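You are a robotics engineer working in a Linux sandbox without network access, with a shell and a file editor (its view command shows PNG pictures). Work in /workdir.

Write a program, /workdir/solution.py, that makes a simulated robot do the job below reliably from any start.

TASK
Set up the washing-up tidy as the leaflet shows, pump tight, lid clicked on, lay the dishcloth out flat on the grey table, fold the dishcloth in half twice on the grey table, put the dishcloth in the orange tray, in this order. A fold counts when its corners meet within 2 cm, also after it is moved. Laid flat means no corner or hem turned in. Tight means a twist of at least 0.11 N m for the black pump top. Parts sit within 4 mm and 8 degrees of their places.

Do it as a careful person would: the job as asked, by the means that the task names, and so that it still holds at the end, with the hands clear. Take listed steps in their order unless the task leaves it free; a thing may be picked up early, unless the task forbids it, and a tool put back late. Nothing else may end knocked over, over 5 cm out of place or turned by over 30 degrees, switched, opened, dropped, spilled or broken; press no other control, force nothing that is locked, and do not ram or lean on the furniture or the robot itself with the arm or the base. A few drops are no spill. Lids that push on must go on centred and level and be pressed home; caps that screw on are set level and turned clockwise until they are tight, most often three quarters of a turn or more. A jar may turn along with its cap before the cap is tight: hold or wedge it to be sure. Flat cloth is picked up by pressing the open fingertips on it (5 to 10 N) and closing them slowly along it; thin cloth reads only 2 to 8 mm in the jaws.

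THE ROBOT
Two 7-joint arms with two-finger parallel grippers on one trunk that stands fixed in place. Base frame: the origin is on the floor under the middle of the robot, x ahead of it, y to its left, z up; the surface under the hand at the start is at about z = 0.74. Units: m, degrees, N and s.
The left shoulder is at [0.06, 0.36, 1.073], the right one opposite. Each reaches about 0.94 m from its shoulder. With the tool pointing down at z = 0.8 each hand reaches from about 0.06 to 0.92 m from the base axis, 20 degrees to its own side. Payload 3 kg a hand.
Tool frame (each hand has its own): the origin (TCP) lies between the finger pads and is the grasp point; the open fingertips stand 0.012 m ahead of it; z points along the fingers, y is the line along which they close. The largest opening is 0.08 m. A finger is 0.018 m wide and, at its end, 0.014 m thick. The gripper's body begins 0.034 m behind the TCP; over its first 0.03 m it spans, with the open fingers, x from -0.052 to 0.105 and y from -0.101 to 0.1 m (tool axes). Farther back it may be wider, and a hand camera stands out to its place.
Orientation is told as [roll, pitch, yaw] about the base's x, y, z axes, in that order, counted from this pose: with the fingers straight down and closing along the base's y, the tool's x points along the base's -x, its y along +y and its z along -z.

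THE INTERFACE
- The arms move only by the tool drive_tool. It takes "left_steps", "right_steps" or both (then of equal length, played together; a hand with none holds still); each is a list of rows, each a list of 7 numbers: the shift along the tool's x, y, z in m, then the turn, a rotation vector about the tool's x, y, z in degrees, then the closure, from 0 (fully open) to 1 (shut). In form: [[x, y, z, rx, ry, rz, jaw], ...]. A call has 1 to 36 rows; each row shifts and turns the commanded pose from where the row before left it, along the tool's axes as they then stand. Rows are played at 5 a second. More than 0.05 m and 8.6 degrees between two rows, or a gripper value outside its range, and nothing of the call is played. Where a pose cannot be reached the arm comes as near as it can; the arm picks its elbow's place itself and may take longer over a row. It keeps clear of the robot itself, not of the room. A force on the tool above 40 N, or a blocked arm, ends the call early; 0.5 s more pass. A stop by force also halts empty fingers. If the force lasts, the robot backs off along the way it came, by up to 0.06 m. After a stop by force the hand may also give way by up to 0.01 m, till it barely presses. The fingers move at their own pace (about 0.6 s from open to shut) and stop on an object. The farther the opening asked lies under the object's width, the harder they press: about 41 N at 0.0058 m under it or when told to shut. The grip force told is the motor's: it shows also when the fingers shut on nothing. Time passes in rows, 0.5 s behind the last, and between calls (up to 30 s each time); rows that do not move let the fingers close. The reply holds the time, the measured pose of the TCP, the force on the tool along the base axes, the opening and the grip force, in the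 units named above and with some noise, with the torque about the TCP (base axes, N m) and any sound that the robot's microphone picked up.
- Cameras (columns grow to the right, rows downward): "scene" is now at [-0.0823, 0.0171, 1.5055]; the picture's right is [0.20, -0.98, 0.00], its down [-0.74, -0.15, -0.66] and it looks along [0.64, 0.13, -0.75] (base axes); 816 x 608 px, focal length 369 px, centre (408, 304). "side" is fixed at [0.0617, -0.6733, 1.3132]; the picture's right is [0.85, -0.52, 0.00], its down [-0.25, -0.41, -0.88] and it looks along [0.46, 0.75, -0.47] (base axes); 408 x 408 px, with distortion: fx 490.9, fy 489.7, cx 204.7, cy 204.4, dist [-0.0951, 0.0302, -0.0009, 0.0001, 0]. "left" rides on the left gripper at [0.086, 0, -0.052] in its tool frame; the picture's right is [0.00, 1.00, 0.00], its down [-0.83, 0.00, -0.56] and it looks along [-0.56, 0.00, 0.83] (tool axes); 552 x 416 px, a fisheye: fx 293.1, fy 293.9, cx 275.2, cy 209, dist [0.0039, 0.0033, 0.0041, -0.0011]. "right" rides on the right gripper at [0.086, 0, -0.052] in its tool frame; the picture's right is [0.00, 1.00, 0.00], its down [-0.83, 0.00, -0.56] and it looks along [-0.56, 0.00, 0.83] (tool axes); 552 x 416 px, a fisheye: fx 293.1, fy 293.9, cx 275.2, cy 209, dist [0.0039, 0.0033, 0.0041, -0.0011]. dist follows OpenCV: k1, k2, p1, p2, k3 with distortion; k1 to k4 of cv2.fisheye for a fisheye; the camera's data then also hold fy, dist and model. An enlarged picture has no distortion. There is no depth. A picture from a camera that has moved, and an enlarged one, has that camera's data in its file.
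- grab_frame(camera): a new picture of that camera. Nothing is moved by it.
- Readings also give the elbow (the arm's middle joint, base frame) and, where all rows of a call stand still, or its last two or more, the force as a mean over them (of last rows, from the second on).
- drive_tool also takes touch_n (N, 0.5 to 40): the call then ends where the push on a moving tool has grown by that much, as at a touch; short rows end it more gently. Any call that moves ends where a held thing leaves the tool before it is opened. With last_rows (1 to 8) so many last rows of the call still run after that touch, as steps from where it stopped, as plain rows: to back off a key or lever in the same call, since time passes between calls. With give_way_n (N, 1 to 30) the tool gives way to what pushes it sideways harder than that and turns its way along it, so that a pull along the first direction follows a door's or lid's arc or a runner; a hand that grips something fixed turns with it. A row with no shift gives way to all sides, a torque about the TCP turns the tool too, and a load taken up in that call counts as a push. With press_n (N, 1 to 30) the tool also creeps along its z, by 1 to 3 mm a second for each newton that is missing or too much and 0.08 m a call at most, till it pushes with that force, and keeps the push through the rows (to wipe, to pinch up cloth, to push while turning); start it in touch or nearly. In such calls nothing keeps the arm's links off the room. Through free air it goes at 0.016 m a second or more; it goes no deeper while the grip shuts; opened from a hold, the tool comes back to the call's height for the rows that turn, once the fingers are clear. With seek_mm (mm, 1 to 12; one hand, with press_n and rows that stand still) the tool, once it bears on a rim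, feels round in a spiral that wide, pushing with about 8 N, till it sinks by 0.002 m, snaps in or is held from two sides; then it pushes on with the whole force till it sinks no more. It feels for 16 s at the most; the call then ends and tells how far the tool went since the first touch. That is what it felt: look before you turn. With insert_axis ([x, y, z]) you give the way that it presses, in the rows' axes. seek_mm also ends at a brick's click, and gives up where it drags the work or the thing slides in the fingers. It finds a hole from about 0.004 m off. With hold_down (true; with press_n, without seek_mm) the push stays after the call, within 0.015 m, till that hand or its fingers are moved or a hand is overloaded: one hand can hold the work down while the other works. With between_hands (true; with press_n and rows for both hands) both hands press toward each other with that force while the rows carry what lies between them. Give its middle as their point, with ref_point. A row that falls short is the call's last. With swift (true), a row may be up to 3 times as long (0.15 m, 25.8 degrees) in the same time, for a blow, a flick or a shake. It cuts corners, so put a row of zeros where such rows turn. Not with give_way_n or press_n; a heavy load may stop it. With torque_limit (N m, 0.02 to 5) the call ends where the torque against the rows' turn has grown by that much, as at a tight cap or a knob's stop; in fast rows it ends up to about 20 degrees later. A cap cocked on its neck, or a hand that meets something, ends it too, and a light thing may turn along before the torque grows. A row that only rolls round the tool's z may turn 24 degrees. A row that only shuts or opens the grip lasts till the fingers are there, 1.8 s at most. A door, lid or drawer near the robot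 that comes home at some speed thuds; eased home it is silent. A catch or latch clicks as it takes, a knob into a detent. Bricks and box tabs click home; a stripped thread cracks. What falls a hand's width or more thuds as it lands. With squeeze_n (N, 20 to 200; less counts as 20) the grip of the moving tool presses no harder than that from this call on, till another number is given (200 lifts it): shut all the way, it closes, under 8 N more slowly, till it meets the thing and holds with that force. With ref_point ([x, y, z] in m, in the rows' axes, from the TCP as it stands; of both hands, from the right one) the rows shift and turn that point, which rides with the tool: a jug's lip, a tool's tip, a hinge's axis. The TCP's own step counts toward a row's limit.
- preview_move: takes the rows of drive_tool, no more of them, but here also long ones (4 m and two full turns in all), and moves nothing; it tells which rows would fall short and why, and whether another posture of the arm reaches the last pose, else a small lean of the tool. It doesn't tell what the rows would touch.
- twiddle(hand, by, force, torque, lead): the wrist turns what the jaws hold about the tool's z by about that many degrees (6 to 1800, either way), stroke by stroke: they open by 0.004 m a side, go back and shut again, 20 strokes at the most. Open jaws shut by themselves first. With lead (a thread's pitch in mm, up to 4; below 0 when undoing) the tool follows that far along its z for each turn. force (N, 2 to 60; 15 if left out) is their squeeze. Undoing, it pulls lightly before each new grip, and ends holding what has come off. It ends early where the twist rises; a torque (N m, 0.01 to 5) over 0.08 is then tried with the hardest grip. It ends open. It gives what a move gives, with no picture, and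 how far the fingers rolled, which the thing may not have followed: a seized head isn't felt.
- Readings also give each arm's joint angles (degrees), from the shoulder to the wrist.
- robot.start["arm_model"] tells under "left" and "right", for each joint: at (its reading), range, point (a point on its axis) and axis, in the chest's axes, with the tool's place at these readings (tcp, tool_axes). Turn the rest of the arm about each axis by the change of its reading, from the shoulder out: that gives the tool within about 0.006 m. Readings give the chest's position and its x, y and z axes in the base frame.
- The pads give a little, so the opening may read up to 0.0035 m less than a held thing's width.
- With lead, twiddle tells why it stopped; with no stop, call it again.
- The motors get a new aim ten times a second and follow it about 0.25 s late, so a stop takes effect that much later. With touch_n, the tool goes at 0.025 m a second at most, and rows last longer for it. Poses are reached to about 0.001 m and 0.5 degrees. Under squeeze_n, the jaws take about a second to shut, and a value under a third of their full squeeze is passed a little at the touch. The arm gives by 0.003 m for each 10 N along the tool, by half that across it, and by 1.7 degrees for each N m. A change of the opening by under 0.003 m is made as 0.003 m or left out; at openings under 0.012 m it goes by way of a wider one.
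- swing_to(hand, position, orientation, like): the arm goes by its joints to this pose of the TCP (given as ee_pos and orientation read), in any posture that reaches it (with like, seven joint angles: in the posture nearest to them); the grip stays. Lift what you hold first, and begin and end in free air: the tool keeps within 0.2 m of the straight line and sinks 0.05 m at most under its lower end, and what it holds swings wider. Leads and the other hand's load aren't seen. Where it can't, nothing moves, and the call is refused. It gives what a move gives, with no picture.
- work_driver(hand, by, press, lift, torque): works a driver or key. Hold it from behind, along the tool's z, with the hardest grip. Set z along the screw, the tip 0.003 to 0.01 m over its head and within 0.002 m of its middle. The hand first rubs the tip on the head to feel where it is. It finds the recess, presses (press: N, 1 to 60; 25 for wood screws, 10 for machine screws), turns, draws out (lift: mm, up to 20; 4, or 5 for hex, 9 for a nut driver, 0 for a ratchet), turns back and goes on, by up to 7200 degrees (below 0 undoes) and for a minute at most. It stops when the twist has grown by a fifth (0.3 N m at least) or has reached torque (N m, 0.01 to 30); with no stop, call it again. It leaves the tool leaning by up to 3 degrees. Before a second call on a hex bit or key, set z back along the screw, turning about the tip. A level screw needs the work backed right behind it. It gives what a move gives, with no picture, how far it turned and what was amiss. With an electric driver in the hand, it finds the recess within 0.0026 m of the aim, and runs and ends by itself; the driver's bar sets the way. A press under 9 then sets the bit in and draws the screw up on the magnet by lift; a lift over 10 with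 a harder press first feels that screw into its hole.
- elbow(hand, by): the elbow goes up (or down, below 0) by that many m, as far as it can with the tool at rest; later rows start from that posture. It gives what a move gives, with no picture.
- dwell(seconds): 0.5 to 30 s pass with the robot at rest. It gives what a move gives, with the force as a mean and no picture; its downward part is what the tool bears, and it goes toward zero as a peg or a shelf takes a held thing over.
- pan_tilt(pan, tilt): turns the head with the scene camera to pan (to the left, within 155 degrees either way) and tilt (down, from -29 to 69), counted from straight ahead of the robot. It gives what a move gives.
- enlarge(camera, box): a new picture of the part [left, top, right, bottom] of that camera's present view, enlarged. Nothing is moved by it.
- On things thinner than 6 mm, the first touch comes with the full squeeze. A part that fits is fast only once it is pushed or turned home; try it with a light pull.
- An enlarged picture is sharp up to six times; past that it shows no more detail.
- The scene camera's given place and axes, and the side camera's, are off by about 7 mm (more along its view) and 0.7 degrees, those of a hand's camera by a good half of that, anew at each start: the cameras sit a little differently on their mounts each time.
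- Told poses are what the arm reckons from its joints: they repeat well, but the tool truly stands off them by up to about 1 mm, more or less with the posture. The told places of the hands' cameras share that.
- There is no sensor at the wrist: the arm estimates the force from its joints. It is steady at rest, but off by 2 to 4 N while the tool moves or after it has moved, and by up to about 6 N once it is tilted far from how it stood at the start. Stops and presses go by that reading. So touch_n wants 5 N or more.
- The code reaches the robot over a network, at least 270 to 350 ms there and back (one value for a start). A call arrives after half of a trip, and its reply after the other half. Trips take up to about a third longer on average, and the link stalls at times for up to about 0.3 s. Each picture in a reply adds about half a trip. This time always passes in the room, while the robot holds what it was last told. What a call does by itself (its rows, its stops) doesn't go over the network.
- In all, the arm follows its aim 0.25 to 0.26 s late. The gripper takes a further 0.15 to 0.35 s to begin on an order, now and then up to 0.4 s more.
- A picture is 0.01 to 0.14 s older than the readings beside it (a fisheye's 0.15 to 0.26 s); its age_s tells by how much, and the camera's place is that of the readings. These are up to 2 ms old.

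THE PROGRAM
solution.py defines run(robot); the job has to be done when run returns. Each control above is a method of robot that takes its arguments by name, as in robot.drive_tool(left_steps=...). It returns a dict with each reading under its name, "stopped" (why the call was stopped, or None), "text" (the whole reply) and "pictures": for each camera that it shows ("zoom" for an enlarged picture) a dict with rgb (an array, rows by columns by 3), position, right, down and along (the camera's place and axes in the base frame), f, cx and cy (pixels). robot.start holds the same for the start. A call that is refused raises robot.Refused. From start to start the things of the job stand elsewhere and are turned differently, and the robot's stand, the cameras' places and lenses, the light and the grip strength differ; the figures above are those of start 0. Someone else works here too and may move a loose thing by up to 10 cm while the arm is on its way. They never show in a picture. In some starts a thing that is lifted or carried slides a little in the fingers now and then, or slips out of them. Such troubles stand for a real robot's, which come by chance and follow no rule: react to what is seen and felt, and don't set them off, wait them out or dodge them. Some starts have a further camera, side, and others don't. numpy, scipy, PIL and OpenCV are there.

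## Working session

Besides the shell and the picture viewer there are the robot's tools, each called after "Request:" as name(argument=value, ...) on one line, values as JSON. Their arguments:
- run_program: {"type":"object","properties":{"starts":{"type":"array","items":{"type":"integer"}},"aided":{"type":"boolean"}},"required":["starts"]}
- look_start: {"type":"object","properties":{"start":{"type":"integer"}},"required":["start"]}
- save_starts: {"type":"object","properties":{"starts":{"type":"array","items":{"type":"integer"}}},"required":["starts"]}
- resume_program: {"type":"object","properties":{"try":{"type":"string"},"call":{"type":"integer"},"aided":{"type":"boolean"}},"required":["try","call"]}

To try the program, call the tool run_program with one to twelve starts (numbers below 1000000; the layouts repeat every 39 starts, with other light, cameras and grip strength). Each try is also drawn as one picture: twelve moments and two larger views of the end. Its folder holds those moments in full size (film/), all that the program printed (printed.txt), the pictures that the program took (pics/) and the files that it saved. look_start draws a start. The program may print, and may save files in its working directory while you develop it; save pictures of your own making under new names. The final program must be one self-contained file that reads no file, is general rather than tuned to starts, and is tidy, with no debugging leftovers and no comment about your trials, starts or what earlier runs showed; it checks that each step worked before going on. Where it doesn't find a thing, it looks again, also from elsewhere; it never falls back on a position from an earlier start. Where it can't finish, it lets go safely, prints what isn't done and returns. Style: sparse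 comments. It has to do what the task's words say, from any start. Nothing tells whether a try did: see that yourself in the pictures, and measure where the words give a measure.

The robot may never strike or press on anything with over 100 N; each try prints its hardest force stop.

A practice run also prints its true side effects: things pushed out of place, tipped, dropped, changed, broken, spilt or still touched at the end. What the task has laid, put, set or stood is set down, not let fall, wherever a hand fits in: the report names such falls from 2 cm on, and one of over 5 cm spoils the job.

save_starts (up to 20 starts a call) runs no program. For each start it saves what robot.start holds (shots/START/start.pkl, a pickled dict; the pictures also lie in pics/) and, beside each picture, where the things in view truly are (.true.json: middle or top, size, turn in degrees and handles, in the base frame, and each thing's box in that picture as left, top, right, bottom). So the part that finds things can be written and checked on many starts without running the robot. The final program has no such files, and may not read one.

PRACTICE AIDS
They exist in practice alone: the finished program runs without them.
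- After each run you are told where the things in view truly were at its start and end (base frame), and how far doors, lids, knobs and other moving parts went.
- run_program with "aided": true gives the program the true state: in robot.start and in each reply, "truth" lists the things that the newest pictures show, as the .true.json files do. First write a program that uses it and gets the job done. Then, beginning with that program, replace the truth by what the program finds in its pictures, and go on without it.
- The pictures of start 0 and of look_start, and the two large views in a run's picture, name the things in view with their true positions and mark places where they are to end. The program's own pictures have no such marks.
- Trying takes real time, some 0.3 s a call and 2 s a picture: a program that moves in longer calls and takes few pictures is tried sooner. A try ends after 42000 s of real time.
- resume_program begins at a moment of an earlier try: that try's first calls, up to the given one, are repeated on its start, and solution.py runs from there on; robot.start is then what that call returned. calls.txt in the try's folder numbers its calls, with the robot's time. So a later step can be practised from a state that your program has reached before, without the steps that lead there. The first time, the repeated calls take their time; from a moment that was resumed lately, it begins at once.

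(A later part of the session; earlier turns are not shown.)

```bash
cd /workdir && cat dev/x1.py dev/x0.py | head -230; cat dev/fake.py dev/p1.py dev/p4.py dev/told.py dev/build.py
```

```text
def close(job, hands, opening, shut):
    last = max(shut, 0.014)
    gaps = list(np.linspace(opening, last, 8)[1:]) + [shut]
    job.body.play({h: [(h.aim.pos, h.aim.axes, 1 - g / OPEN) for g in gaps] for h in hands})
    if any(h.gap > shut + 0.012 for h in hands): job.body.play({h: h.path(count=2) for h in hands})


def gather(job, places, steps):
    """steps: (opening, force, shut)"""
    hands = list(places)
    for n, (opening, force, shut) in enumerate(steps):
        if n:
            job.body.play({h: [(at_height(h.aim.pos, TABLE + 0.02), h.aim.axes, h.jaw)] * 2 + [(at_height(h.aim.pos, TABLE + 0.02), h.aim.axes, 1 - opening / OPEN)] * 4 for h in hands})
        job.bear(places, force)
        close(job, hands, opening, shut)
    print('   held', [h.gap for h in hands])


def hover(job, pinches, holds):
    job.holds = holds
    job.body.play({h: [(h.aim.pos, h.aim.axes, 1 - p.opening / OPEN)] for h, p in pinches.items()})
    middle = np.mean([p.pos for p in pinches.values()], 0)
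    for hand in sorted(pinches, key=lambda h: h.side):
        if hand.side < 0: job.park(hand.other)
        station = holds[hand].station
        aside = station.above + 0.04 * unit(at_height(station.pos - middle, 0)) + 0.02 * UP
        q = hand.chain.approach(station.q, aside, station.axes, 5)
        hand.swing([station._replace(above=aside, q=q)], job.solids())
    job.duet({h: [(s.above, s.axes), (at_height(s.pos, TABLE + 0.034), s.axes), (at_height(s.pos, TABLE + 0.026), s.axes)] for h, (s, *_) in holds.items()}, step=0.025)


def drag(job, hand, pos, shift, force):
    hand.set_gap(0)
    job.duet({hand: [(at_height(pos, TABLE + 0.07), None), (at_height(pos, TABLE + 0.03), None)]}, check=False)
    job.bear({hand: pos}, force)
    job.duet({hand: [(hand.aim.pos + shift, None)]}, step=0.004, check=False)
    hand.move(hand.aim.pos + 0.06 * UP, step=0.015)


def snap(job, hand, tag):
    p = job.body.call('enlarge', camera=hand.name, box=[165, 205, 385, 415])['pictures']['zoom']
    im = cv2.resize(np.clip(np.asarray(p['rgb'])[..., ::-1] * 1.5, 0, 255).astype(np.uint8), (330, 330))
    cv2.putText(im, tag + ' %.1f' % (1000 * hand.gap), (4, 320), 0, 0.6, (0, 255, 255), 2)
    job.n += 1; cv2.imwrite('top%02d.png' % job.n, im)


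def jaws(job, hand, gaps):
    job.body.play({hand: [(hand.aim.pos, hand.aim.axes, 1 - g / OPEN) for g in gaps]})


def setup(robot):
    resumed(robot)
    body, room = Body(robot), Room()
    robot.start.pop('pictures', None)
    eyes = TrueEyes(body, room); eyes.look('scene')
    t = next(t for t in __import__('json').load(open('/workdir/shots/%d/pics/000_scene.true.json' % (start_no() % 39)))['things'] if t['name'] == 'grey table')
    eyes.take({'truth': [t]}, None)
    room.cloth = np.zeros((0, 4))
    return body, room, Laundry(body, room)


def state(job, tag):
    job.body.call('grab_frame', camera='scene')
    C, op = cloth_truth()
    D = norm(C[:, None] - C) * 1000
    print('%-12s open %.2f top %2.0f' % (tag, op, 1000 * (_LOG['truth']['dishcloth']['top_z'] - TABLE)), ' '.join('(%4.0f %4.0f %3.0f)' % tuple(q) for q in 1000 * (C - TABLE * UP)),
          '| 03 %.0f 12 %.0f 01 %.0f 32 %.0f max %.0f' % (D[0, 3], D[1, 2], D[0, 1], D[3, 2], D.max()))
    return C


def peek(job, hand, target, frm, lean=50, distance=0.24, park=False):
    """Oblique close-up from the bearing `frm`."""
    options = []
    for l in (lean, lean - 10, lean - 20):
        for d in (0, 15, -15, 30, -30):
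            for axes in (tool_axes(frm + 180 + d, 22 - l), tool_axes(frm + d, 22 + l)):
                options.append((target - axes @ (distance * CLEAR_SIGHT + LENS_AT), axes, abs(l - lean) / 10 + abs(d) / 15, None))
    try:
        if park: job.park(hand.other)
        hand.swing(hand.stations(options, job.room.solids(), hand.gap, 0.0), job.room.solids())
    except Trouble as e:
        print('no peek', e); return
    p = job.body.call('enlarge', camera=hand.name, box=[110, 0, 440, 295])['pictures']['zoom']
    job.n += 1; cv2.imwrite('top%02d.png' % job.n, cv2.resize(np.asarray(p['rgb'])[..., ::-1], (460, 460)))


def iron(job, hand, points, yaw, gap, force):
    """Presses at each point; the jaws close along yaw."""
    hand.set_gap(gap)
    options = [(at_height(points[0], TABLE + 0.03), tool_axes(yaw + t), 0, None) for t in (-90, 90)]
    hand.swing(hand.stations(options, job.solids(), gap, 0.06), job.solids())
    way = []
    for p in points:
        low = TABLE + 0.0135 + job.thick - GIVE * force
        way += [(at_height(p, TABLE + 0.052), None), (at_height(p, TABLE + 0.024), None), (at_height(p, low), None), (at_height(p, low), None), (at_height(p, TABLE + 0.052), None)]
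    job.duet({hand: way}, step=0.012, check=False)
    job.rise([hand])


def solo(job, hand, pos, inward, opening, force):
    options = [(at_height(pos, TABLE + 0.021), tool_axes(inward + t), 0, None) for t in (-90, 90)]
    hand.set_gap(opening)
    hand.swing(hand.stations(options, job.solids(), opening, 0.07), job.solids())
    job.duet({hand: [(at_height(pos, TABLE + 0.034 + job.thick), None), (at_height(pos, TABLE + 0.026 + job.thick), None)]}, step=0.025)
    job.bear({hand: pos}, force)
    job.body.play({hand: [(hand.aim.pos, hand.aim.axes, 1 - (0.014 + share * (opening - 0.014)) * (share > 0) / OPEN) for share in np.linspace(1, 0, 9)[1:]]})
    if hand.gap > 0.012: hand.move(count=2)
    print('held', hand.gap)
"""Kinematic stand-in for the robot: only for catching coding errors and timing plans."""
import sys; sys.path.insert(0,'/workdir/dev')
import numpy as np, mod
from mod import *
from truth import truth, start
class Fake:
    class Refused(Exception): pass
    def __init__(s,n):
        s.start=dict(start(n)); s.T=truth(n); s.start['truth']=list(s.T.values()); s.b=Body(s); s.t=0; s.first=True
        s.q={h.name:h.q for h in (s.b.left,s.b.right)}; s.gap={'left':0.08,'right':0.08}
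    def reply(s):
        r={'t':s.t,'stopped':None,'text':'','pictures':s.start['pictures']}
        for h in (s.b.left,s.b.right):
            p,a=h.chain.pose(s.q[h.name]); n=h.name
            r.update({n+'_ee_pos':p.round(4).tolist(),n+'_orientation':Rotation.from_matrix(a*[-1,1,-1]).as_euler('xyz',degrees=True).round(1).tolist(),n+'_ft_force':[0,0,0],n+'_ft_torque':[0,0,0],n+'_joint angles':s.q[n].round(1).tolist(),n+'_finger_gap':s.gap[n],n+'_grasp_force':0})
        return r
    def swing_to(s,hand,position,orientation,like): s.q[hand]=np.array(like); s.t+=2; return s.reply()
    def drive_tool(s,left_steps=None,right_steps=None,**kw):
        for h,rows in ((s.b.left,left_steps),(s.b.right,right_steps)):
            if not rows: continue
            p,a=h.chain.pose(s.q[h.name])
            for r in rows:
                assert norm(np.array(r[:3]))<0.0501 and (norm(np.array(r[3:6]))<8.6 or abs(r[5])<24.01),r
                p=p+a@r[:3]; a=a@spin(r[3:6]); s.q[h.name]=h.chain.approach(s.q[h.name],p,a,3); s.gap[h.name]=0.08*(1-r[6])
        s.t+=0.8+0.2*len(left_steps or right_steps); return s.reply()
    def __getattr__(s,n): return lambda **kw: s.reply()
"""Planning of all assembly steps on the saved layouts."""
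import sys,time; sys.path.insert(0,'/workdir/dev')
from fake import *
from told import NAMES
def layout(n):
    T=truth(n); room=Room(); t=T['grey table']['top']; room.front=t[0]-0.357; room.wall=t[1]+0.459
    for k,t in T.items():
        name=NAMES.get(k)
        if k=='dishcloth': room.cloth=balls([vec(np.array(t['centre'][:2])+d,TABLE+.008) for d in lattice(*[np.arange(-.05,.051,.025)]*2)],.02)
        if name in(None,'leaflet'): continue
        c=np.array(t['centre'])
        if name!='pump': room.things[name]=upright(at_height(c,TABLE),t['yaw'])
        elif t['tilt']<20: room.things[name]=upright(c-.0085*heading(t['yaw']-90)-.045*UP,t['yaw']-90)
        else:
            y=t['yaw']-90+62.6*(t['tilt']>100); room.things[name]=lying(c+.014*heading(y)-.007*heading(y+90),y,1,t['tilt']>100)
    return room
if __name__=='__main__':
  for n in map(int,sys.argv[1:]):
    print('=====',n); f=Fake(n); body=Body(f); room=layout(n); job=Tidy(body,room,None); t0=time.time()
    mod.trace=lambda *a:None
    body.right.park(room.solids()); body.left.park(room.solids())
    for name in list(PARTS)[:int(os.environ.get('N',6))]:
        try:
            h=body.left; st=job.plan(name)
            if not st and name=='pump':
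                def pick(name,stations,width):
                    s=h.swing(stations,room.solids()); print('   end grip %.1f room %.4f'%(s.cost,s.room)); job.g=s.tag; room.things.pop(name); return s.tag
                class Ey:
                    def survey(s):
                        P=h.aim; room.things['pump']=Pose(P.pos-RISE*UP-P.axes@job.g.axes.T@job.g.pos,P.axes@job.g.axes.T)
                job.pick=pick; job.eyes=Ey(); job.lay_pump_free(); st=job.plan(name)
            if not st: raise Trouble('no plan')
            s=h.swing(st,room.solids()); grip=s.tag
            h.load=spheres_of(name,Pose(-grip.pos@grip.axes,grip.axes.T)); room.things.pop(name)
            h.swing(job.puts(name,grip),room.solids(),level=None if name=='pump' else 12)
        except Trouble as e: print('   !!!',name,e)
        h.load=np.zeros((0,4))
        room.things[name]=upright(room.seat(name),bearing(room.things['base'].axes[:,0])-90); room.fitted.append(name)
        if name=='pump':
            try: h.swing(job.plan_strokes(),room.solids())
            except Trouble as e: print('   !!!',e)
    print('   cpu %.0f'%(time.time()-t0))
"""Smoke test of the assembly code with a stand-in robot."""
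from p1 import *
n=int(sys.argv[1]); true=layout(n)
class F2(Fake):
    width=0.03
    def reply(s):
        r=Fake.reply(s)
        if s.gap['left']<0.001: r['left_finger_gap']=F2.width-0.001
        r['pictures']={**r['pictures'],'zoom':r['pictures']['left']}; return r
    def drive_tool(s,**kw):
        r=Fake.drive_tool(s,**kw)
        if s.gap['left']<0.001: r['left_finger_gap']=F2.width-0.001
        if 'touch_n' in kw and kw['touch_n']==6: pass
        return r
real_settle=mod.settle
def scan(name,*a,**k): return true.things[name]
def settle(name,sights,pose,reach,turn=0.0):
    real_settle(name,sights,pose,reach,turn)
    return pose,(2.0 if name.endswith('well') or pose.pos[2]<TABLE+.003 or any(p.axes[2,2]<.7 for p in [pose]) or reach!=0.008 else 0.1)
if len(sys.argv)>2: mod.scan=scan; mod.settle=settle
osd=Tidy.screw_down
def sd(self): F2.width=0.034; return osd(self)
Tidy.screw_down=sd
op=Tidy.pick
def pick(self,name,st,width): F2.width=width; return op(self,name,st,width)
Tidy.pick=pick
mod.trace=lambda *a:None
t0=time.time(); mod.run(F2(n)); print(time.time()-t0)
NAMES = {'tidy base': 'base', 'brown soap bottle': 'bottle', 'black pump top': 'pump', 'pump block': 'block', 'brush dish': 'dish',
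         'round pot brush': 'brush', 'steel tin': 'tin', 'wooden tin lid': 'lid', 'orange tray': 'tray', 'tidy leaflet': 'leaflet'}


def told(name, pose, fit, guess=None):
    t = {NAMES.get(k): v for k, v in _LOG['truth'].items()}.get('base' if 'well' in name else name)
    s = '   SEEN %s fit %.2f at %s yaw %.0f' % (name, fit, pose.pos.round(4), bearing(pose.axes[:, 0 if pose.axes[2, 2] > 0.7 else 2]))
    if guess is not None: s += ' moved %s' % ((pose.pos - guess.pos)[:2] * 1000).round(1)
    if t:
        c = np.array(t['centre'])
        if 'well' in name: c = c + WELLS[name.split()[0]][0] * heading(t['yaw'])
        p = on(pose, (0.0085, 0, 0.045)) if name == 'pump' else pose.pos
        s += ' err %s true yaw %.0f tilt %.0f foot %.3f' % (((p - c)[:2] * 1000).round(1), t['yaw'], t['tilt'], t['foot_top_z'][0])
    log(s)
"""build.py [final] parts...: concatenates src parts into solution.py (or dev/mod.py with 'mod')."""
import sys,re
args=sys.argv[1:]
final='final' in args; mod='mod' in args
parts=[a for a in args if a not in('final','mod')]
out=[]
for i,p in enumerate(parts):
    s=open('/workdir/'+p).read().strip('\n')
    if final:
        s=re.sub(r'(?ms)^ *#DEV\{.*?#DEV\}\n?','',s)
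        s='\n'.join(l for l in s.split('\n') if '#DEV' not in l).replace(' as e:',':')
    out.append(s)
    if i==0 and not final: out.append(open('/workdir/dev/devhead.py').read())
open('/workdir/dev/mod.py' if mod else '/workdir/solution.py','w').write('\n\n\n'.join(out)+'\n')
```

```bash
cd /workdir && ls runs/016_start0 runs/024_start0 | head -60; ls runs/016_start0/*.py; grep -v '^  #' runs/016_start0/log.txt | cut -c1-200 | head -70
```

```text
runs/016_start0:
calls.txt
film
film.png
log.txt
pics
printed.txt
rec.pkl
solution.py
top01.png
top02.png
top03.png
top04.png
top05.png

runs/024_start0:
calls.txt
film
film.png
log.txt
pics
printed.txt
rec.pkl
solution.py
top01.png
top02.png
top03.png
top04.png
top05.png
top06.png
top07.png
top08.png
top09.png
top10.png
top11.png
top12.png
top13.png
top14.png
top15.png
runs/016_start0/solution.py
   tray cost 1.4
CLOTH pass0 [[0.624, 0.073, 0.741], [0.607, 0.003, 0.748], [0.685, -0.021, 0.741], [0.691, 0.191, 0.741]] 0.28 0.805
   offset [ 0.0005 -0.0021  0.    ] 1
RESULT pass 0 0.28 [0.136 0.072 0.082 0.212] z [0. 7. 0. 0.]
   clean {3: np.float32(0.08)}
CHOSEN tug [ 0.56 -0.83  0.  ]
   bear [(np.float64(1.4), np.float64(3.7))]
CLOTH pass1 [[0.624, 0.073, 0.741], [0.607, 0.003, 0.748], [0.728, -0.071, 0.741], [0.733, 0.178, 0.741]] 0.36 0.795
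   offset [-0.0017 -0.0032  0.    ] 1
RESULT pass 0 0.36 [0.151 0.072 0.142 0.249] z [0. 7. 0. 0.]
   clean {2: np.float32(0.18), 3: np.float32(0.07)}
   option [('bis', 3), ('cross', 2)] score 2.01 cost 48.3
   option [('hem', None), ('hem', None)] score -1.50 cost 87.6
CHOSEN [('bis', 3), ('cross', 2)] away
   pinch right [ 0.7257 -0.04    0.74  ] dir 184 [-90. -25.   0.   0.] yaw 69 [ 21.  46.   2.  84.  -2.  51. -45.]
   pinch left [0.7291 0.1586 0.74  ] dir -101 [-90.   0.   0.   0.] yaw 169 [  14.   40.   -0.   93.    0.   47. -178.]
   bear [(np.float64(4.6), np.float64(5.7)), (np.float64(6.5), np.float64(6.2))]
   HELD [('l', 0.0023), ('r', 0.0028)]
   SPAN 0.222 edge 0.279 away
CLOTH hang [[0.609, 0.098, 0.805], [0.587, -0.159, 0.82], [0.636, -0.148, 1.096], [0.624, 0.094, 1.092]] 0.13 1.11
STATE hang 0.13 ( -11  118 -305) ( -33 -139 -290) (  16 -128  -14) (   4  114  -18)
CLOTH laid [[0.425, 0.098, 0.741], [0.451, -0.176, 0.741], [0.75, -0.147, 0.763], [0.737, 0.094, 0.757]] 0.89 0.777
STATE laid 0.89 (-308  118    0) (-282 -156    0) (  17 -127   22) (   4  114   16)
CLOTH hang0 [[0.605, 0.102, 0.804], [0.612, -0.157, 0.822], [0.637, -0.14, 1.097], [0.624, 0.087, 1.092]] 0.15 1.111
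STATE hang0 0.15 ( -15  122 -306) (  -8 -137 -288) (  17 -120  -13) (   4  107  -18)
   SHAKEN 0.0023 0.0025
CLOTH hang [[0.548, 0.102, 0.807], [0.564, -0.145, 0.821], [0.637, -0.14, 1.097], [0.623, 0.086, 1.09]] 0.28 1.111
STATE hang 0.28 ( -72  122 -303) ( -56 -125 -289) (  17 -120  -13) (   3  106  -20)
CLOTH laid [[0.426, 0.099, 0.741], [0.451, -0.177, 0.741], [0.751, -0.146, 0.763], [0.736, 0.093, 0.756]] 0.9 0.777
STATE laid 0.9 (-307  118    0) (-282 -158    0) (  18 -127   22) (   3  112   15)
   bear [(np.float64(3.1), np.float64(3.6)), (np.float64(2.8), np.float64(4.0))]
CLOTH pass2 [[0.44, 0.111, 0.741], [0.452, -0.164, 0.741], [0.778, -0.142, 0.743], [0.772, 0.122, 0.741]] 0.98 0.749
   offset [-0.0015 -0.003   0.    ] 2
RESULT pass 1 0.98 [0.332 0.275 0.327 0.264] z [0. 0. 2. 0.] off [3. 4. 7. 5.] misfit 0.072 [ 0.  0. 88. 20.]
   drape options [np.float64(3.8)]
   pinch right [ 0.6187 -0.1416  0.74  ] dir 3 [90.  0.  0.  0.] yaw 93 [ 18.  25.  -0. 119.   1.  35. -75.]
   pinch left [0.6082 0.0954 0.74  ] dir 3 [-90.   0.   0.   0.] yaw -87 [ 21.  26.   1. 118.  -1.  36. -64.]
   bear [(np.float64(6.7), np.float64(6.4)), (np.float64(5.9), np.float64(6.5))]
   HELD [('l', 0.0023), ('r', 0.0032)]
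CLOTH f1 hang [[0.35, 0.118, 0.804], [0.33, -0.151, 0.8], [0.341, -0.162, 0.805], [0.35, 0.103, 0.776]] 0.08 0.956
STATE f1 hang 0.08 (  15  138 -150) (  -5 -131 -154) (   6 -142 -149) (  15  123 -178)
CLOTH f1 laid [[0.443, 0.121, 0.741], [0.443, -0.155, 0.745], [0.448, -0.166, 0.741], [0.421, 0.105, 0.747]] 0.48 0.768
STATE f1 laid 0.48 (-137  141    0) (-137 -135    4) (-132 -146    0) (-159  125    6)
CLOTH fold1 [[0.442, 0.121, 0.742], [0.442, -0.155, 0.745], [0.448, -0.166, 0.741], [0.421, 0.105, 0.747]] 0.51 0.765
   offset [-0.0015 -0.003   0.    ] 0
RESULT fold1 [0.027 0.013 0.013 0.027] 0.51 0.765
   drape options [np.float64(7.1), np.float64(8.3)]
   pinch right [ 0.5713 -0.0199  0.74  ] dir 92 [90.  0. 30. 30.] yaw -178 [  28.   50.   -0.   73.   13.   85. -158.]
   pinch left [ 0.4456 -0.0244  0.74  ] dir 92 [-90.   0.   0.   0.] yaw 2 [ 46.  17.   2. 134.  -1.  29.  51.]
   bear [(np.float64(4.4), np.float64(4.7)), (np.float64(0.0), np.float64(-0.2))]
   bear [(np.float64(5.9), np.float64(7.9)), (np.float64(6.4), np.float64(6.8))]
   HELD [('l', 0.008), ('r', 0.0039)]
   WARN hands 0.010
   DRIFT left [ 45. -17.  -4. 162.  -2.  35. -48.] [ 44.  18.   1. 129.  -1.  33.  48.]
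   DRIFT right [  44.   -5.   11.  153.   70.   19. -101.] [  29.   40.    0.   86.   13.   81. -158.]
CLOTH f2 hang [[0.47, 0.016, 0.741], [0.464, -0.053, 0.746], [0.467, -0.059, 0.741], [0.455, 0.009, 0.741]] 0.11 0.889
STATE f2 hang 0.11 ( -38   38 -130) ( -44  -31 -125) ( -41  -37 -130) ( -53   31 -130)
   WARN hands 0.007
   DRIFT left [ 22.  32.   3. 126.  -4.  22. -61.] [ 39.  13.   5. 138.  -2.  30.  25.]
   DRIFT right [  34.   38.    1.  115.   71.   25. -120.] [ -16.   41.   52.  112.   -7.   59. -118.]
CLOTH f2 laid [[0.422, 0.033, 0.741], [0.406, -0.017, 0.746], [0.406, -0.03, 0.741], [0.422, 0.028, 0.741]] 0.1 0.886
STATE f2 laid 0.1 ( -39   35    0) ( -55  -15    5) ( -55  -28    0) ( -39   30    0)
CLOTH fold2 [[0.429, 0.041, 0.741], [0.407, -0.03, 0.742], [0.408, -0.04, 0.741], [0.418, 0.031, 0.741]] 0.24 0.776
   offset [-0.0015 -0.003   0.    ] 0
RESULT fold2 0.084 [[14.0, 40.0], [-9.0, -30.0], [-8.0, -40.0], [3.0, 30.0]] 0.24 0.776
   tray cost 5.7
   drape options [np.float64(32.2), np.float64(32.7)]
   pinch right [ 0.5056 -0.0152  0.74  ] dir 72 [90.  0. 30. 30.] yaw 162 [   6.   38.   26.  101.    7.   65. -136.]
   pinch left [0.4207 0.0118 0.74  ] dir 72 [-90.   0.   0.   0.] yaw -18 [ 45.  10.   1. 144.  -0.  26.  29.]
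   WARN hands 0.004
```

```bash
cd /workdir && for r in 023 024 025; do echo == $r; cat runs/${r}_start0/printed.txt | cut -c1-200 | head -50; done
```

```text
== 023
fold1        open 0.50 top 15 ( 473  117   7) ( 470 -158   6) ( 465 -153   1) ( 474  122   4) | 03 6 12 9 01 275 32 275 max 280
{'left': ([0.49, -0.018, 0.74], array([90.,  0., 15., 15.])), 'right': ([0.595, -0.021, 0.74], array([-90.,   0., -15., -15.]))}
shut      top  36  x [-21. -25. -12. -20.] y [-112. -108.  108.   96.] z [4. 1. 4. 6.] max 220 gaps [0.0055, 0.0032]
hang      top 152  x [-9. -5.  1. -9.] y [-25. -11.   1.   5.] z [ 5.  1.  1. 10.] max 30 gaps [0.0051, 0.0032]
at60      top  71  x [-21. -23. -11. -18.] y [ 91.  94. 107.  97.] z [ 1.  3.  7. 10.] max 20 gaps [0.0051, 0.0032]
at38      top  50  x [-24. -25. -12. -19.] y [ 99. 102. 112. 101.] z [ 1.  3.  9. 11.] max 19 gaps [0.0051, 0.0032]
at22      top  38  x [-19. -20.  -7. -19.] y [109. 112. 120. 104.] z [1. 3. 9. 7.] max 20 gaps [0.0057, 0.0035]
opened    top  37  x [-19. -21.  -8. -19.] y [108. 112. 120. 105.] z [1. 3. 9. 8.] max 19 gaps [0.0297, 0.0304]
free      top  29  x [-19. -21.  -7. -19.] y [128. 132. 140. 125.] z [1. 3. 8. 7.] max 19 gaps [0.0297, 0.0304]
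regrip    top  28  x [-20. -22.  -8. -22.] y [114. 116. 119. 101.] z [ 1.  3. 11.  8.] max 23 gaps [0.0044, 0.006]
hang      top 121  x [-47. -50. -43. -40.] y [62. 62. 42. 27.] z [ 1.  3. 13. 26.] max 44 gaps [0.003, 0.0]
at20      top  36  x [-52. -60. -44. -48.] y [ 83. 100.  95.  81.] z [ 1.  1. 27. 17.] max 31 gaps [0.003, 0.0]
free      top  28  x [-55. -63. -51. -57.] y [77. 94. 98. 79.] z [ 1.  1. 22. 10.] max 30 gaps [0.0299, 0.0299]
ended 18:13:01
== 024
flat         open 0.98 top  9 ( 440  111   1) ( 452 -164   1) ( 778 -142   3) ( 772  122   1) | 03 332 12 327 01 275 32 264 max 429
slid         open 0.95 top  8 ( 375  137 -14) ( 369 -138 -12) ( 697 -133   3) ( 701  131   1) | 03 326 12 328 01 275 32 264 max 427
fold1 [array([  38.,    9.,   -1.,  151., -115.,   22.,   58.]), array([  38.,    8.,   -1.,  152., -115.,   22.,   58.])] cost 3.8 {'left': (-90, 0, 25), 'right': (90, 0, 25)}
under        open 0.95 top  8 ( 377  138 -13) ( 370 -138 -12) ( 697 -133   3) ( 701  131   1) | 03 324 12 327 01 276 32 264 max 427
raised       open 0.96 top 39 ( 380  133  25) ( 383 -128  39) ( 697 -133   3) ( 701  131   1) | 03 322 12 316 01 261 32 264 max 414
shut         open 0.96 top 33 ( 379  130  30) ( 374 -127  33) ( 692 -136   2) ( 697  132   1) | 03 319 12 320 01 257 32 268 max 415
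   gaps [0.0021, 0.0021]
top          open 0.57 top 153 ( 538  127 152) ( 532 -125 153) ( 692 -136   3) ( 697  132   1) | 03 219 12 220 01 252 32 268 max 341
end          open 0.50 top 45 ( 687  124  43) ( 683 -123  45) ( 692 -136   2) ( 705  130   1) | 03 46 12 46 01 247 32 266 max 266
free         open 0.51 top 12 ( 706  131   7) ( 698 -138   2) ( 693 -136   1) ( 705  131   3) | 03 4 12 5 01 269 32 267 max 269
turned       open 0.50 top  9 ( 639  -78   6) ( 371  -84 -11) ( 377  -79 -13) ( 639  -76   3) | 03 4 12 8 01 269 32 263 max 269
fold2 [array([ 46.,  15.,  -0., 143., -98.,  25.,  49.])] cost 0.6 {'right': (90, 0, 35)}
under        open 0.50 top  9 ( 639  -78   6) ( 371  -82 -12) ( 377  -78 -14) ( 639  -76   3) | 03 4 12 7 01 269 32 263 max 269
raised       open 0.49 top 35 ( 639  -78   6) ( 372  -64   5) ( 373  -59   3) ( 639  -76   3) | 03 4 12 5 01 267 32 267 max 267
shut         open 0.46 top 33 ( 625  -83   7) ( 357  -63   9) ( 370  -66  -5) ( 626  -81   3) | 03 5 12 19 01 269 32 257 max 270
   gaps [0.0035]
top          open 0.27 top 131 ( 624  -83   7) ( 478  -64 123) ( 482  -69 103) ( 625  -81   3) | 03 5 12 21 01 187 32 175 max 191
end          open 0.22 top 60 ( 624  -83   6) ( 609  -66  60) ( 601  -70  37) ( 625  -81   3) | 03 4 12 25 01 59 32 43 max 61
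free         open 0.28 top 17 ( 624  -84   5) ( 670  -78   1) ( 665  -77   7) ( 625  -83   3) | 03 2 12 8 01 47 32 41 max 47
ended 18:40:57
== 025
fold1        open 0.51 top 12 ( 706  131   7) ( 698 -138   2) ( 693 -136   1) ( 705  131   3) | 03 4 12 5 01 269 32 267 max 269
turned       open 0.51 top 10 ( 646  -78   6) ( 376  -85  -2) ( 379  -81  -3) ( 647  -77   3) | 03 3 12 5 01 270 32 268 max 271
fold2 [array([ 46.,  15.,  -0., 143., -98.,  24.,  49.])] cost 0.9 {'right': (90, 0, 35)}
under        open 0.51 top 10 ( 646  -78   6) ( 376  -85  -2) ( 379  -81  -3) ( 647  -77   3) | 03 3 12 5 01 270 32 268 max 271
raised       open 0.50 top 29 ( 646  -78   6) ( 375  -80  11) ( 376  -77   8) ( 647  -77   3) | 03 3 12 4 01 271 32 271 max 272
shut         open 0.50 top 30 ( 645  -78   6) ( 372  -80  17) ( 373  -78  12) ( 645  -77   3) | 03 3 12 5 01 273 32 272 max 273
   gaps [0.0025]
top          open 0.32 top 128 ( 645  -78   6) ( 521  -79 125) ( 487  -71 119) ( 645  -77   3) | 03 3 12 35 01 172 32 196 max 196
end          open 0.25 top 54 ( 645  -78   6) ( 648  -76  39) ( 626  -75  50) ( 646  -77   3) | 03 3 12 25 01 33 32 51 max 51
free         open 0.26 top 32 ( 645  -79   5) ( 660  -75   3) ( 653  -72   7) ( 646  -78   3) | 03 2 12 9 01 16 32 10 max 16
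corner       open 0.26 top 32 ( 364   76  -4) ( 358   62  -1) ( 364   66   4) ( 370   75 -14) | 03 12 12 9 01 16 32 21 max 22
carry cost 2.3 {'right': (-146, 90)}
under        open 0.26 top 31 ( 364   76  -4) ( 358   62  -2) ( 364   66   4) ( 372   75 -13) | 03 12 12 9 01 15 32 21 max 22
raised       open 0.24 top 50 ( 385   76  44) ( 382   62  50) ( 388   65  49) ( 387   75  25) | 03 19 12 7 01 16 32 26 max 29
shut         open 0.24 top 41 ( 373   75  35) ( 368   61  41) ( 376   65  41) ( 385   75  23) | 03 17 12 9 01 16 32 22 max 28
   gaps [0.0055]
hang         open 0.09 top 272 ( 481 -241 266) ( 473 -223 272) ( 471 -229 270) ( 476 -244 250) | 03 17 12 7 01 21 32 25 max 31
end          open 0.25 top 59 ( 639 -135  54) ( 632 -115  59) ( 630 -122  59) ( 630 -140  41) | 03 17 12 7 01 22 32 25 max 31
free         open 0.27 top 24 ( 655 -122  14) ( 649 -104  11) ( 647 -113  16) ( 653 -124  12) | 03 3 12 10 01 19 32 13 max 20
ended 19:05:12
```

```bash
cd /workdir && awk '/^def run\(robot\)/,0' runs/016_start0/solution.py | head -150; grep -n "^def \|^class " runs/016_start0/solution.py | tail -20
```

```text
def run(robot):
    body, room = Body(robot), Room()
    eyes = TrueEyes(body, room)
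    k = STARTS.index(start_no())
    try:
        job = Laundry(body, room)
        job.park(body.left); job.park(body.right); eyes.look('scene')
        gather_views(job, room)
        home = room.things['tray']
        job.slide_tray(upright((min(room.front + 0.45, 0.825) + 0.12, job.middle - 0.33, TABLE), 90))
        centre = room.cloth[:, :3].mean(0); room.cloth = np.zeros((0, 4))
        passes, tugs, swept = 0, 0, 0
        for attempt in range(11):
            outline = job.survey('pass%d' % attempt, centre if passes == 0 else None)
            C, op = cloth_truth()
            sheet = Sheet(outline) if op > 0.7 else None
            if sheet and sheet.misfit > 0.26: sheet = None
            off = norm((C - job.offset - sheet.place(CORNERS))[:, :2]) if sheet else np.ones(4)
            z = C[:, 2] - TABLE - 0.001
            log('RESULT pass', passes, op, norm(C - np.roll(C, 1, 0)).round(3), 'z', (z * 1000).round(), *(['off', (off * 1000).round(), 'misfit %.3f' % sheet.misfit, (sheet.missing() * 1e6).round()] if sheet else []))
            raised = [i for i in range(4) if z[i] > 0.0045 and off[i] < 0.045]
            if op >= 0.94 and raised and swept < 2 and (swept == 0 or off[raised].max() > 0.012):
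                for i in raised:
                    log('CHOSEN sweep', i, (k + swept) % 2)
                    p = sheet.place(CORNERS[i]); job.sweep(p + job.offset, bearing(sheet.place(CORNERS[i] + 0.04 * heading(45 + 90 * i)[:2]) - p), (k + swept) % 2)
                swept += 1
                continue
            if op >= 0.975 and off.max() < 0.012 or passes >= 3 and op >= 0.97 and off.max() < 0.02 or passes == 4 or attempt == 10: break
            clean = {}
            for i in range(4):
                near = [c for c in outline.corners if norm((C[i] - job.offset - c.pos)[:2]) < 0.012 and c.misfit < 0.21]
                if sheet and off[i] < 0.012:
                    clean[i] = Tip(at_height(C[i], TABLE), bearing(sheet.place(CORNERS[i] + 0.04 * heading(45 + 90 * i)[:2]) - sheet.place(CORNERS[i])), 0.08)
                elif near and z[i] < 0.014:
                    clean[i] = Tip(at_height(C[i], TABLE), near[0].inward, near[0].misfit)
            log('   clean', {i: round(t.fill, 2) for i, t in clean.items()})
            if passes == 0 and tugs < 2 and (tugs == 0 or 2 not in clean):
                p = at_height(C[2], TABLE)
                near = (outline.mask > 0) & (norm(outline.grid + job.offset - p) < 0.025)
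                out = unit(at_height(p - outline.centre, 0)) + (0.7 if k % 2 else 0.3) * unit(at_height(p - C[1], 0))
                log('CHOSEN tug', unit(out).round(2)); tugs += 1
                job.tug(p + 0.016 * unit(at_height(outline.grid[near].mean(0) + job.offset - p, 0)), (0.05 if k % 4 < 2 else 0.075) * unit(out))
                continue
            pairs = []
            for i in range(4):
                j = (i + 1) % 4; edge = CLOTH[i % 2]; nip = lambda n: 'bis' if n % 2 else 'cross'
                if i in clean and j in clean:
                    pairs.append((3 - 4 * clean[i].fill - 4 * clean[j].fill, [(clean[i], nip(i), i), (clean[j], nip(j), j)], edge))
                for a, b in ((i, j), (j, i)):
                    if a in clean and b not in clean and norm(C[a] - C[b]) > 0.13:
                        for reach in (0.06, 0.03):
                            tip = hem_point(outline, C[a] - job.offset, C[b] - job.offset, reach)
                            if tip and norm(tip.pos - C[a]) > 0.13:
                                pairs.append((2 * norm(tip.pos - C[a]) - 4 * clean[a].fill, [(clean[a], nip(a), a), (tip._replace(pos=tip.pos + job.offset), 'hem', b)], edge)); break
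            tips = outline.tips()
            for a in tips:
                for b in tips:
                    if norm(a.pos - b.pos) > 0.16 and a.pos[1] > b.pos[1]:
                        pairs.append((4 * norm(a.pos - b.pos) - 2.5, [(t._replace(pos=t.pos + job.offset), 'hem', None) for t in (a, b)], CLOTH[0]))
            pairs.sort(key=lambda p: -p[0])
            plans = []
            for score, ends, edge in pairs[:6]:
                for order in (ends, ends[::-1]):
                    cost, plan = job.plan_spread([e[0] for e in order], [NIPS[e[1]] for e in order], outline.centre, edge, 10 if sheet else 25)
                    if plan: log('   option', [e[1:] for e in order], 'score %.2f cost %.1f' % (score, cost))
                    if plan and plan[1]: plans.append((cost - 12 * score, [e[1:] for e in order], plan))
                if plans and score < 1.5 + pairs[0][0] - 2.5 and min(p[0] for p in plans) + 12 * score < 15: break
            if not plans: raise Trouble('no pair')
            _, chosen, plan = min(plans, key=lambda p: p[0])
            log('CHOSEN', chosen, 'away' if plan[5] else 'toward')
            if job.spread(plan, k % 3 != 0): passes += 1; swept = 0
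        if op < 0.9: return

        # fold 1
        for attempt in range(2):
            sheet = Sheet(outline)
            points = sheet.place([(0.02, 0.165), (0.255, 0.165)]) + job.offset
            way = lambda mode: job.laying(0.155, 0.022, job.lane, mode)
            if job.drape('f1', job.plan_drape(points, 0.058, way('edge')), 8, 0.0012, 0.016, [(m, way(m)) for m in ('ramp', 'edge')] if k % 4 == 0 else ()): break
            outline = job.survey('missed')
        else: return
        place = vec(job.near + 0.085, job.lane, TABLE)
        outline = job.survey('fold1', place, distance=0.38); C, op = cloth_truth()
        log('RESULT fold1', (norm(C[:, None] - C) + np.eye(4)).min(1).round(3), op, _LOG['truth']['dishcloth']['top_z'])

        # fold 2
        opening = [0.058, 0.066][k % 2]; force = 8
        y = job.middle - 0.08
        for attempt in range(3):
            quad = fake_quad(outline.quad(), 1) + job.offset
            mids = (quad + np.roll(quad, -1, 0)) / 2
            a, b = mids[mids[:, 0].argmin()], mids[mids[:, 0].argmax()]
            u = unit(b - a)
            job.thick = 0.002
            way = lambda mode: job.laying(0.125, 0.024, y, mode)
            plan = job.plan_drape(np.array([a + 0.018 * u, b - 0.024 * u]), opening, way('edge'))
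            again = [[('ramp', way('ramp')), ('edge', way('edge'))], [('edge', way('edge'))], []][k % 3]
            if job.drape('f2', plan, force, 0.0031 if attempt < 2 else 0.001, [0, 0, 0.016][k // 2 % 3], again): break
            outline = job.survey('missed', place, distance=0.38); opening = [0.07, 0.056][attempt % 2]; force = 11
        else: return
        place = vec(job.near + 0.07, y, TABLE)
        outline = job.survey('fold2', place, distance=0.34); C, op = cloth_truth()
        log('RESULT fold2', '%.3f' % spread_of(C), ((C - C.mean(0))[:, :2] * 1000).round().tolist(), op, _LOG['truth']['dishcloth']['top_z'])

        # carry
        rim, y = max(room.front + 0.02, 0.42), job.middle - 0.275
        job.slide_tray(upright((rim + 0.12, y, TABLE), 90))
        job.thick = 0.005; job.ignored = ('tray',)
        way = [vec(rim + x, y, TABLE + h) for x, h in [(-0.045, 0.17), (-0.045, 0.133), (0.03, 0.13), (0.1, 0.085), (0.15, 0.042), (0.17, 0.028)]]
        for attempt in range(2):
            force, opening = [(0, 0.066), (6, 0.062)][(k + attempt) % 2]
            plan = job.plan_drape(np.array(job.left_at) + vec(0.002, 0, 0), opening, way)
            if job.drape('carry', plan, force, 0.0031 if attempt == 0 else 0.001, [0.016, -0.02][k // 2 % 2]): break
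        job.survey('moved', room.things['tray'].pos, distance=0.34); C, op = cloth_truth()
        log('RESULT moved', '%.3f' % spread_of(C), ((C - C.mean(0))[:, :2] * 1000).round().tolist(), op, _LOG['truth']['dishcloth']['top_z'])
        job.slide_tray(home)
        job.survey('home', room.things['tray'].pos, distance=0.34); C, op = cloth_truth()
        log('RESULT home', '%.3f' % spread_of(C))
    except Trouble as e:
        log('TROUBLE', e); print('TROUBLE', e)


STARTS = [11, 15, 16, 14, 9, 0, 1, 2, 3, 10, 7, 8]
576:def ground_grid(centre, half, step, yaw=0.0):
582:def viewpoints(target, distance, leans=(0, 10, 20), yaws=np.arange(-180, 180, 15.0)):
595:def project(p, X):
604:class TrueEyes:
653:def show(*names):
667:def disc(radius):
671:def soft(depth):
675:def plaid(points):
682:def corner_patch(number, face, line):
687:class Outline:
756:class Sheet:
816:def cloth_truth(say=None):
822:def spins(v):
826:def cloth_axes(hand, style, pos, inward, share=1):
838:class Laundry:
1179:def fake_quad(q, stage): return q
1182:def spread_of(C): return norm(C[:, None] - C).max()
1185:def hem_point(outline, start, toward, reach):
1198:def gather_views(job, room):
1209:def run(robot):
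```

```bash
cd /workdir && grep -h "RESULT\|CHOSEN\|SPAN\|HELD" runs/016_start*/log.txt | cut -c1-140 | awk '/RESULT pass 0/{c++} {print}' | head -0; for d in runs/016_start*; do echo "== $d"; grep "RESULT pass\|CHOSEN\|SPAN" $d/log.txt | cut -c1-110; done | head -120
```

```text
== runs/016_start0
RESULT pass 0 0.28 [0.136 0.072 0.082 0.212] z [0. 7. 0. 0.]
CHOSEN tug [ 0.56 -0.83  0.  ]
RESULT pass 0 0.36 [0.151 0.072 0.142 0.249] z [0. 7. 0. 0.]
CHOSEN [('bis', 3), ('cross', 2)] away
   SPAN 0.222 edge 0.279 away
RESULT pass 1 0.98 [0.332 0.275 0.327 0.264] z [0. 0. 2. 0.] off [3. 4. 7. 5.] misfit 0.072 [ 0.  0. 88. 20.]
== runs/016_start1
RESULT pass 0 0.3 [0.172 0.087 0.051 0.224] z [ 0. 20.  0.  0.]
CHOSEN tug [-0.06 -1.    0.  ]
RESULT pass 0 0.41 [0.188 0.085 0.125 0.264] z [ 0. 15.  0.  0.]
CHOSEN [('bis', 3), ('hem', 0)] toward
RESULT pass 0 0.42 [0.186 0.081 0.141 0.264] z [ 0. 16.  0.  0.]
CHOSEN [('bis', 3), ('hem', 0)] toward
RESULT pass 0 0.44 [0.19  0.08  0.159 0.262] z [ 0. 12.  0.  0.]
CHOSEN [('hem', 3), ('cross', 2)] away
   SPAN 0.206 edge 0.316 away
RESULT pass 1 0.41 [0.157 0.17  0.32  0.267] z [-14.   0.   4.   0.]
CHOSEN [('bis', 1), ('hem', 2)] toward
   SPAN 0.208 edge 0.315 toward
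RESULT pass 2 0.8 [0.291 0.261 0.154 0.272] z [0. 0. 0. 2.]
CHOSEN [('cross', 0), ('bis', 3)] away
   SPAN 0.252 edge 0.309 away
RESULT pass 3 0.93 [0.286 0.269 0.331 0.257] z [8. 0. 2. 0.] off [ 5.  6.  5. 44.] misfit 0.174 [ 80.  28.   4
CHOSEN [('bis', 1), ('cross', 0)] away
   SPAN 0.232 edge 0.289 away
RESULT pass 4 0.99 [0.331 0.272 0.337 0.272] z [9. 0. 2. 0.] off [6. 6. 1. 1.] misfit 0.068 [28. 16.  0.  0.]
CHOSEN sweep 0 0
RESULT pass 4 1.0 [0.333 0.272 0.337 0.272] z [5. 0. 2. 0.] off [7. 6. 1. 1.] misfit 0.066 [ 0. 16.  0.  0.]
== runs/016_start10
RESULT pass 0 0.3 [0.094 0.089 0.068 0.154] z [ 0. 32.  0. 10.]
CHOSEN tug [ 0.6 -0.8  0. ]
RESULT pass 0 0.4 [0.077 0.136 0.134 0.183] z [0. 0. 0. 1.]
CHOSEN [('bis', 1), ('cross', 2)] toward
   SPAN 0.294 edge 0.351 toward
RESULT pass 1 0.94 [0.335 0.271 0.306 0.26 ] z [0. 0. 0. 0.] off [ 4.  3. 13.  4.] misfit 0.152 [  0.  96. 388
CHOSEN [('bis', 1), ('cross', 0)] away
   SPAN 0.228 edge 0.285 away
RESULT pass 2 0.97 [0.333 0.254 0.31  0.274] z [7. 0. 0. 0.] off [ 8. 26.  2.  3.] misfit 0.077 [  8. 248.   0
CHOSEN sweep 0 1
RESULT pass 2 0.97 [0.334 0.254 0.31  0.274] z [3. 0. 0. 0.] off [ 9. 26.  2.  4.] misfit 0.075 [  0. 240.   4
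CHOSEN [('bis', 3), ('cross', 0)] toward
   SPAN 0.296 edge 0.353 toward
RESULT pass 3 0.99 [0.333 0.251 0.31  0.274] z [9. 0. 0. 0.] off [ 7. 27.  1.  4.] misfit 0.081 [ 48. 288.  24
CHOSEN sweep 0 1
RESULT pass 3 0.99 [0.333 0.253 0.31  0.274] z [6. 0. 0. 0.] off [ 8. 27.  1.  4.] misfit 0.079 [ 12. 276.  24
CHOSEN [('bis', 3), ('cross', 2)] away
   SPAN 0.233 edge 0.290 away
RESULT pass 4 0.99 [0.328 0.271 0.33  0.264] z [4. 0. 7. 0.] off [5. 1. 7. 7.] misfit 0.080 [  0.  60.  68. 13
CHOSEN sweep 2 1
RESULT pass 4 0.99 [0.328 0.271 0.331 0.264] z [4. 0. 4. 0.] off [5. 1. 6. 8.] misfit 0.073 [  0.  60.   0. 12
== runs/016_start11
RESULT pass 0 0.29 [0.153 0.051 0.081 0.222] z [ 0. 20.  0.  0.]
CHOSEN tug [-0.19 -0.98  0.  ]
RESULT pass 0 0.35 [0.161 0.048 0.14  0.254] z [ 0. 14.  0.  0.]
CHOSEN [('bis', 3), ('hem', 0)] toward
RESULT pass 0 0.37 [0.141 0.048 0.176 0.255] z [ 0. 11.  0.  0.]
CHOSEN [('hem', 1), ('cross', 2)] toward
RESULT pass 0 0.37 [0.162 0.038 0.191 0.264] z [ 0. 10.  0.  0.]
CHOSEN tug [ 0.05 -1.    0.  ]
RESULT pass 0 0.41 [0.166 0.045 0.216 0.27 ] z [ 0. 21.  0.  0.]
CHOSEN [('bis', 3), ('hem', 2)] away
RESULT pass 0 0.4 [0.167 0.046 0.214 0.25 ] z [ 0. 22. 13.  0.]
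CHOSEN [('hem', None), ('hem', None)] toward
   SPAN 0.291 edge 0.451 toward
RESULT pass 1 0.29 [0.112 0.069 0.26  0.209] z [14.  0. 17.  4.]
CHOSEN [('hem', None), ('hem', None)] away
   SPAN 0.259 edge 0.419 away
RESULT pass 2 0.69 [0.311 0.196 0.289 0.2  ] z [14.  0. 20. 12.]
CHOSEN [('hem', None), ('hem', None)] away
   SPAN 0.381 edge 0.541 away
== runs/016_start14
RESULT pass 0 0.29 [0.168 0.063 0.066 0.227] z [ 0. 12.  0.  0.]
CHOSEN tug [ 0.01 -1.    0.  ]
RESULT pass 0 0.39 [0.179 0.063 0.148 0.26 ] z [ 0. 10.  0.  0.]
CHOSEN [('bis', 3), ('cross', 2)] away
   SPAN 0.222 edge 0.279 away
RESULT pass 1 0.99 [0.313 0.274 0.33  0.251] z [0. 0. 5. 0.] off [ 2.  2.  5. 31.] misfit 0.073 [  0.   0.   4
CHOSEN sweep 2 1
RESULT pass 1 0.99 [0.313 0.274 0.331 0.251] z [0. 0. 2. 0.] off [ 2.  2.  5. 31.] misfit 0.073 [  0.   0.   0
CHOSEN [('bis', 1), ('cross', 2)] toward
   SPAN 0.292 edge 0.349 toward
RESULT pass 2 0.99 [0.311 0.273 0.332 0.25 ] z [0. 0. 7. 0.] off [ 0.  2.  3. 29.] misfit 0.079 [  0.   0.  20
CHOSEN sweep 2 1
RESULT pass 2 0.99 [0.311 0.273 0.333 0.251] z [0. 0. 3. 0.] off [ 2.  4.  2. 31.] misfit 0.084 [  0. 144.   0
CHOSEN [('bis', 1), ('cross', 0)] away
   SPAN 0.227 edge 0.284 away
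RESULT pass 3 0.99 [0.328 0.271 0.334 0.27 ] z [10.  0.  2.  0.] off [1. 2. 2. 2.] misfit 0.063 [40.  4.  0. 2
CHOSEN sweep 0 1
RESULT pass 3 0.99 [0.329 0.272 0.334 0.27 ] z [7. 0. 2. 0.] off [2. 2. 2. 2.] misfit 0.063 [32.  8.  0. 32.]
== runs/016_start15
RESULT pass 0 0.34 [0.171 0.074 0.124 0.238] z [ 0. 17.  0.  0.]
CHOSEN tug [ 0.42 -0.91  0.  ]
RESULT pass 0 0.43 [0.195 0.074 0.169 0.262] z [ 0. 17.  0.  0.]
CHOSEN [('bis', 3), ('hem', 0)] toward
   SPAN 0.210 edge 0.317 toward
RESULT pass 1 0.59 [0.254 0.099 0.185 0.27 ] z [0. 0. 0. 0.]
CHOSEN [('bis', 3), ('cross', 2)] away
   SPAN 0.227 edge 0.284 away
RESULT pass 2 0.98 [0.32  0.275 0.329 0.261] z [1. 1. 5. 0.] off [ 2.  2.  4. 16.] misfit 0.089 [ 24.   0. 148
CHOSEN sweep 2 1
RESULT pass 2 0.98 [0.32  0.275 0.332 0.261] z [1. 1. 1. 0.] off [ 2.  1.  2. 16.] misfit 0.077 [ 20.   0.   0
CHOSEN [('bis', 1), ('cross', 2)] toward
   SPAN 0.293 edge 0.350 toward
RESULT pass 3 0.95 [0.289 0.272 0.329 0.241] z [3. 0. 7. 2.] off [ 1.  2.  3. 53.] misfit 0.137 [ 28.  24.  40
CHOSEN sweep 2 1
RESULT pass 3 0.95 [0.289 0.272 0.33  0.242] z [3. 0. 4. 2.] off [ 1.  2.  3. 54.] misfit 0.136 [ 28.  24.  40
CHOSEN [('bis', 1), ('cross', 0)] away
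   SPAN 0.230 edge 0.287 away
RESULT pass 4 0.98 [0.328 0.251 0.31  0.266] z [6. 0. 5. 0.] off [ 6. 38.  6.  5.] misfit 0.078 [  0. 248.   0
CHOSEN sweep 0 1
CHOSEN sweep 2 1
RESULT pass 4 0.98 [0.329 0.25  0.309 0.266] z [6. 0. 4. 0.] off [ 4. 32.  2.  8.] misfit 0.079 [  0. 244.  16
== runs/016_start16
RESULT pass 0 0.32 [0.158 0.077 0.103 0.237] z [0. 9. 0. 0.]
CHOSEN tug [ 0.04 -1.    0.  ]
RESULT pass 0 0.46 [0.184 0.076 0.183 0.27 ] z [0. 8. 0. 0.]
CHOSEN [('bis', 3), ('hem', 0)] toward
   SPAN 0.212 edge 0.319 toward
RESULT pass 1 0.9 [0.294 0.193 0.315 0.277] z [0. 0. 0. 0.] off [355. 406. 414. 406.] misfit 0.235 [  0.  68. 
```

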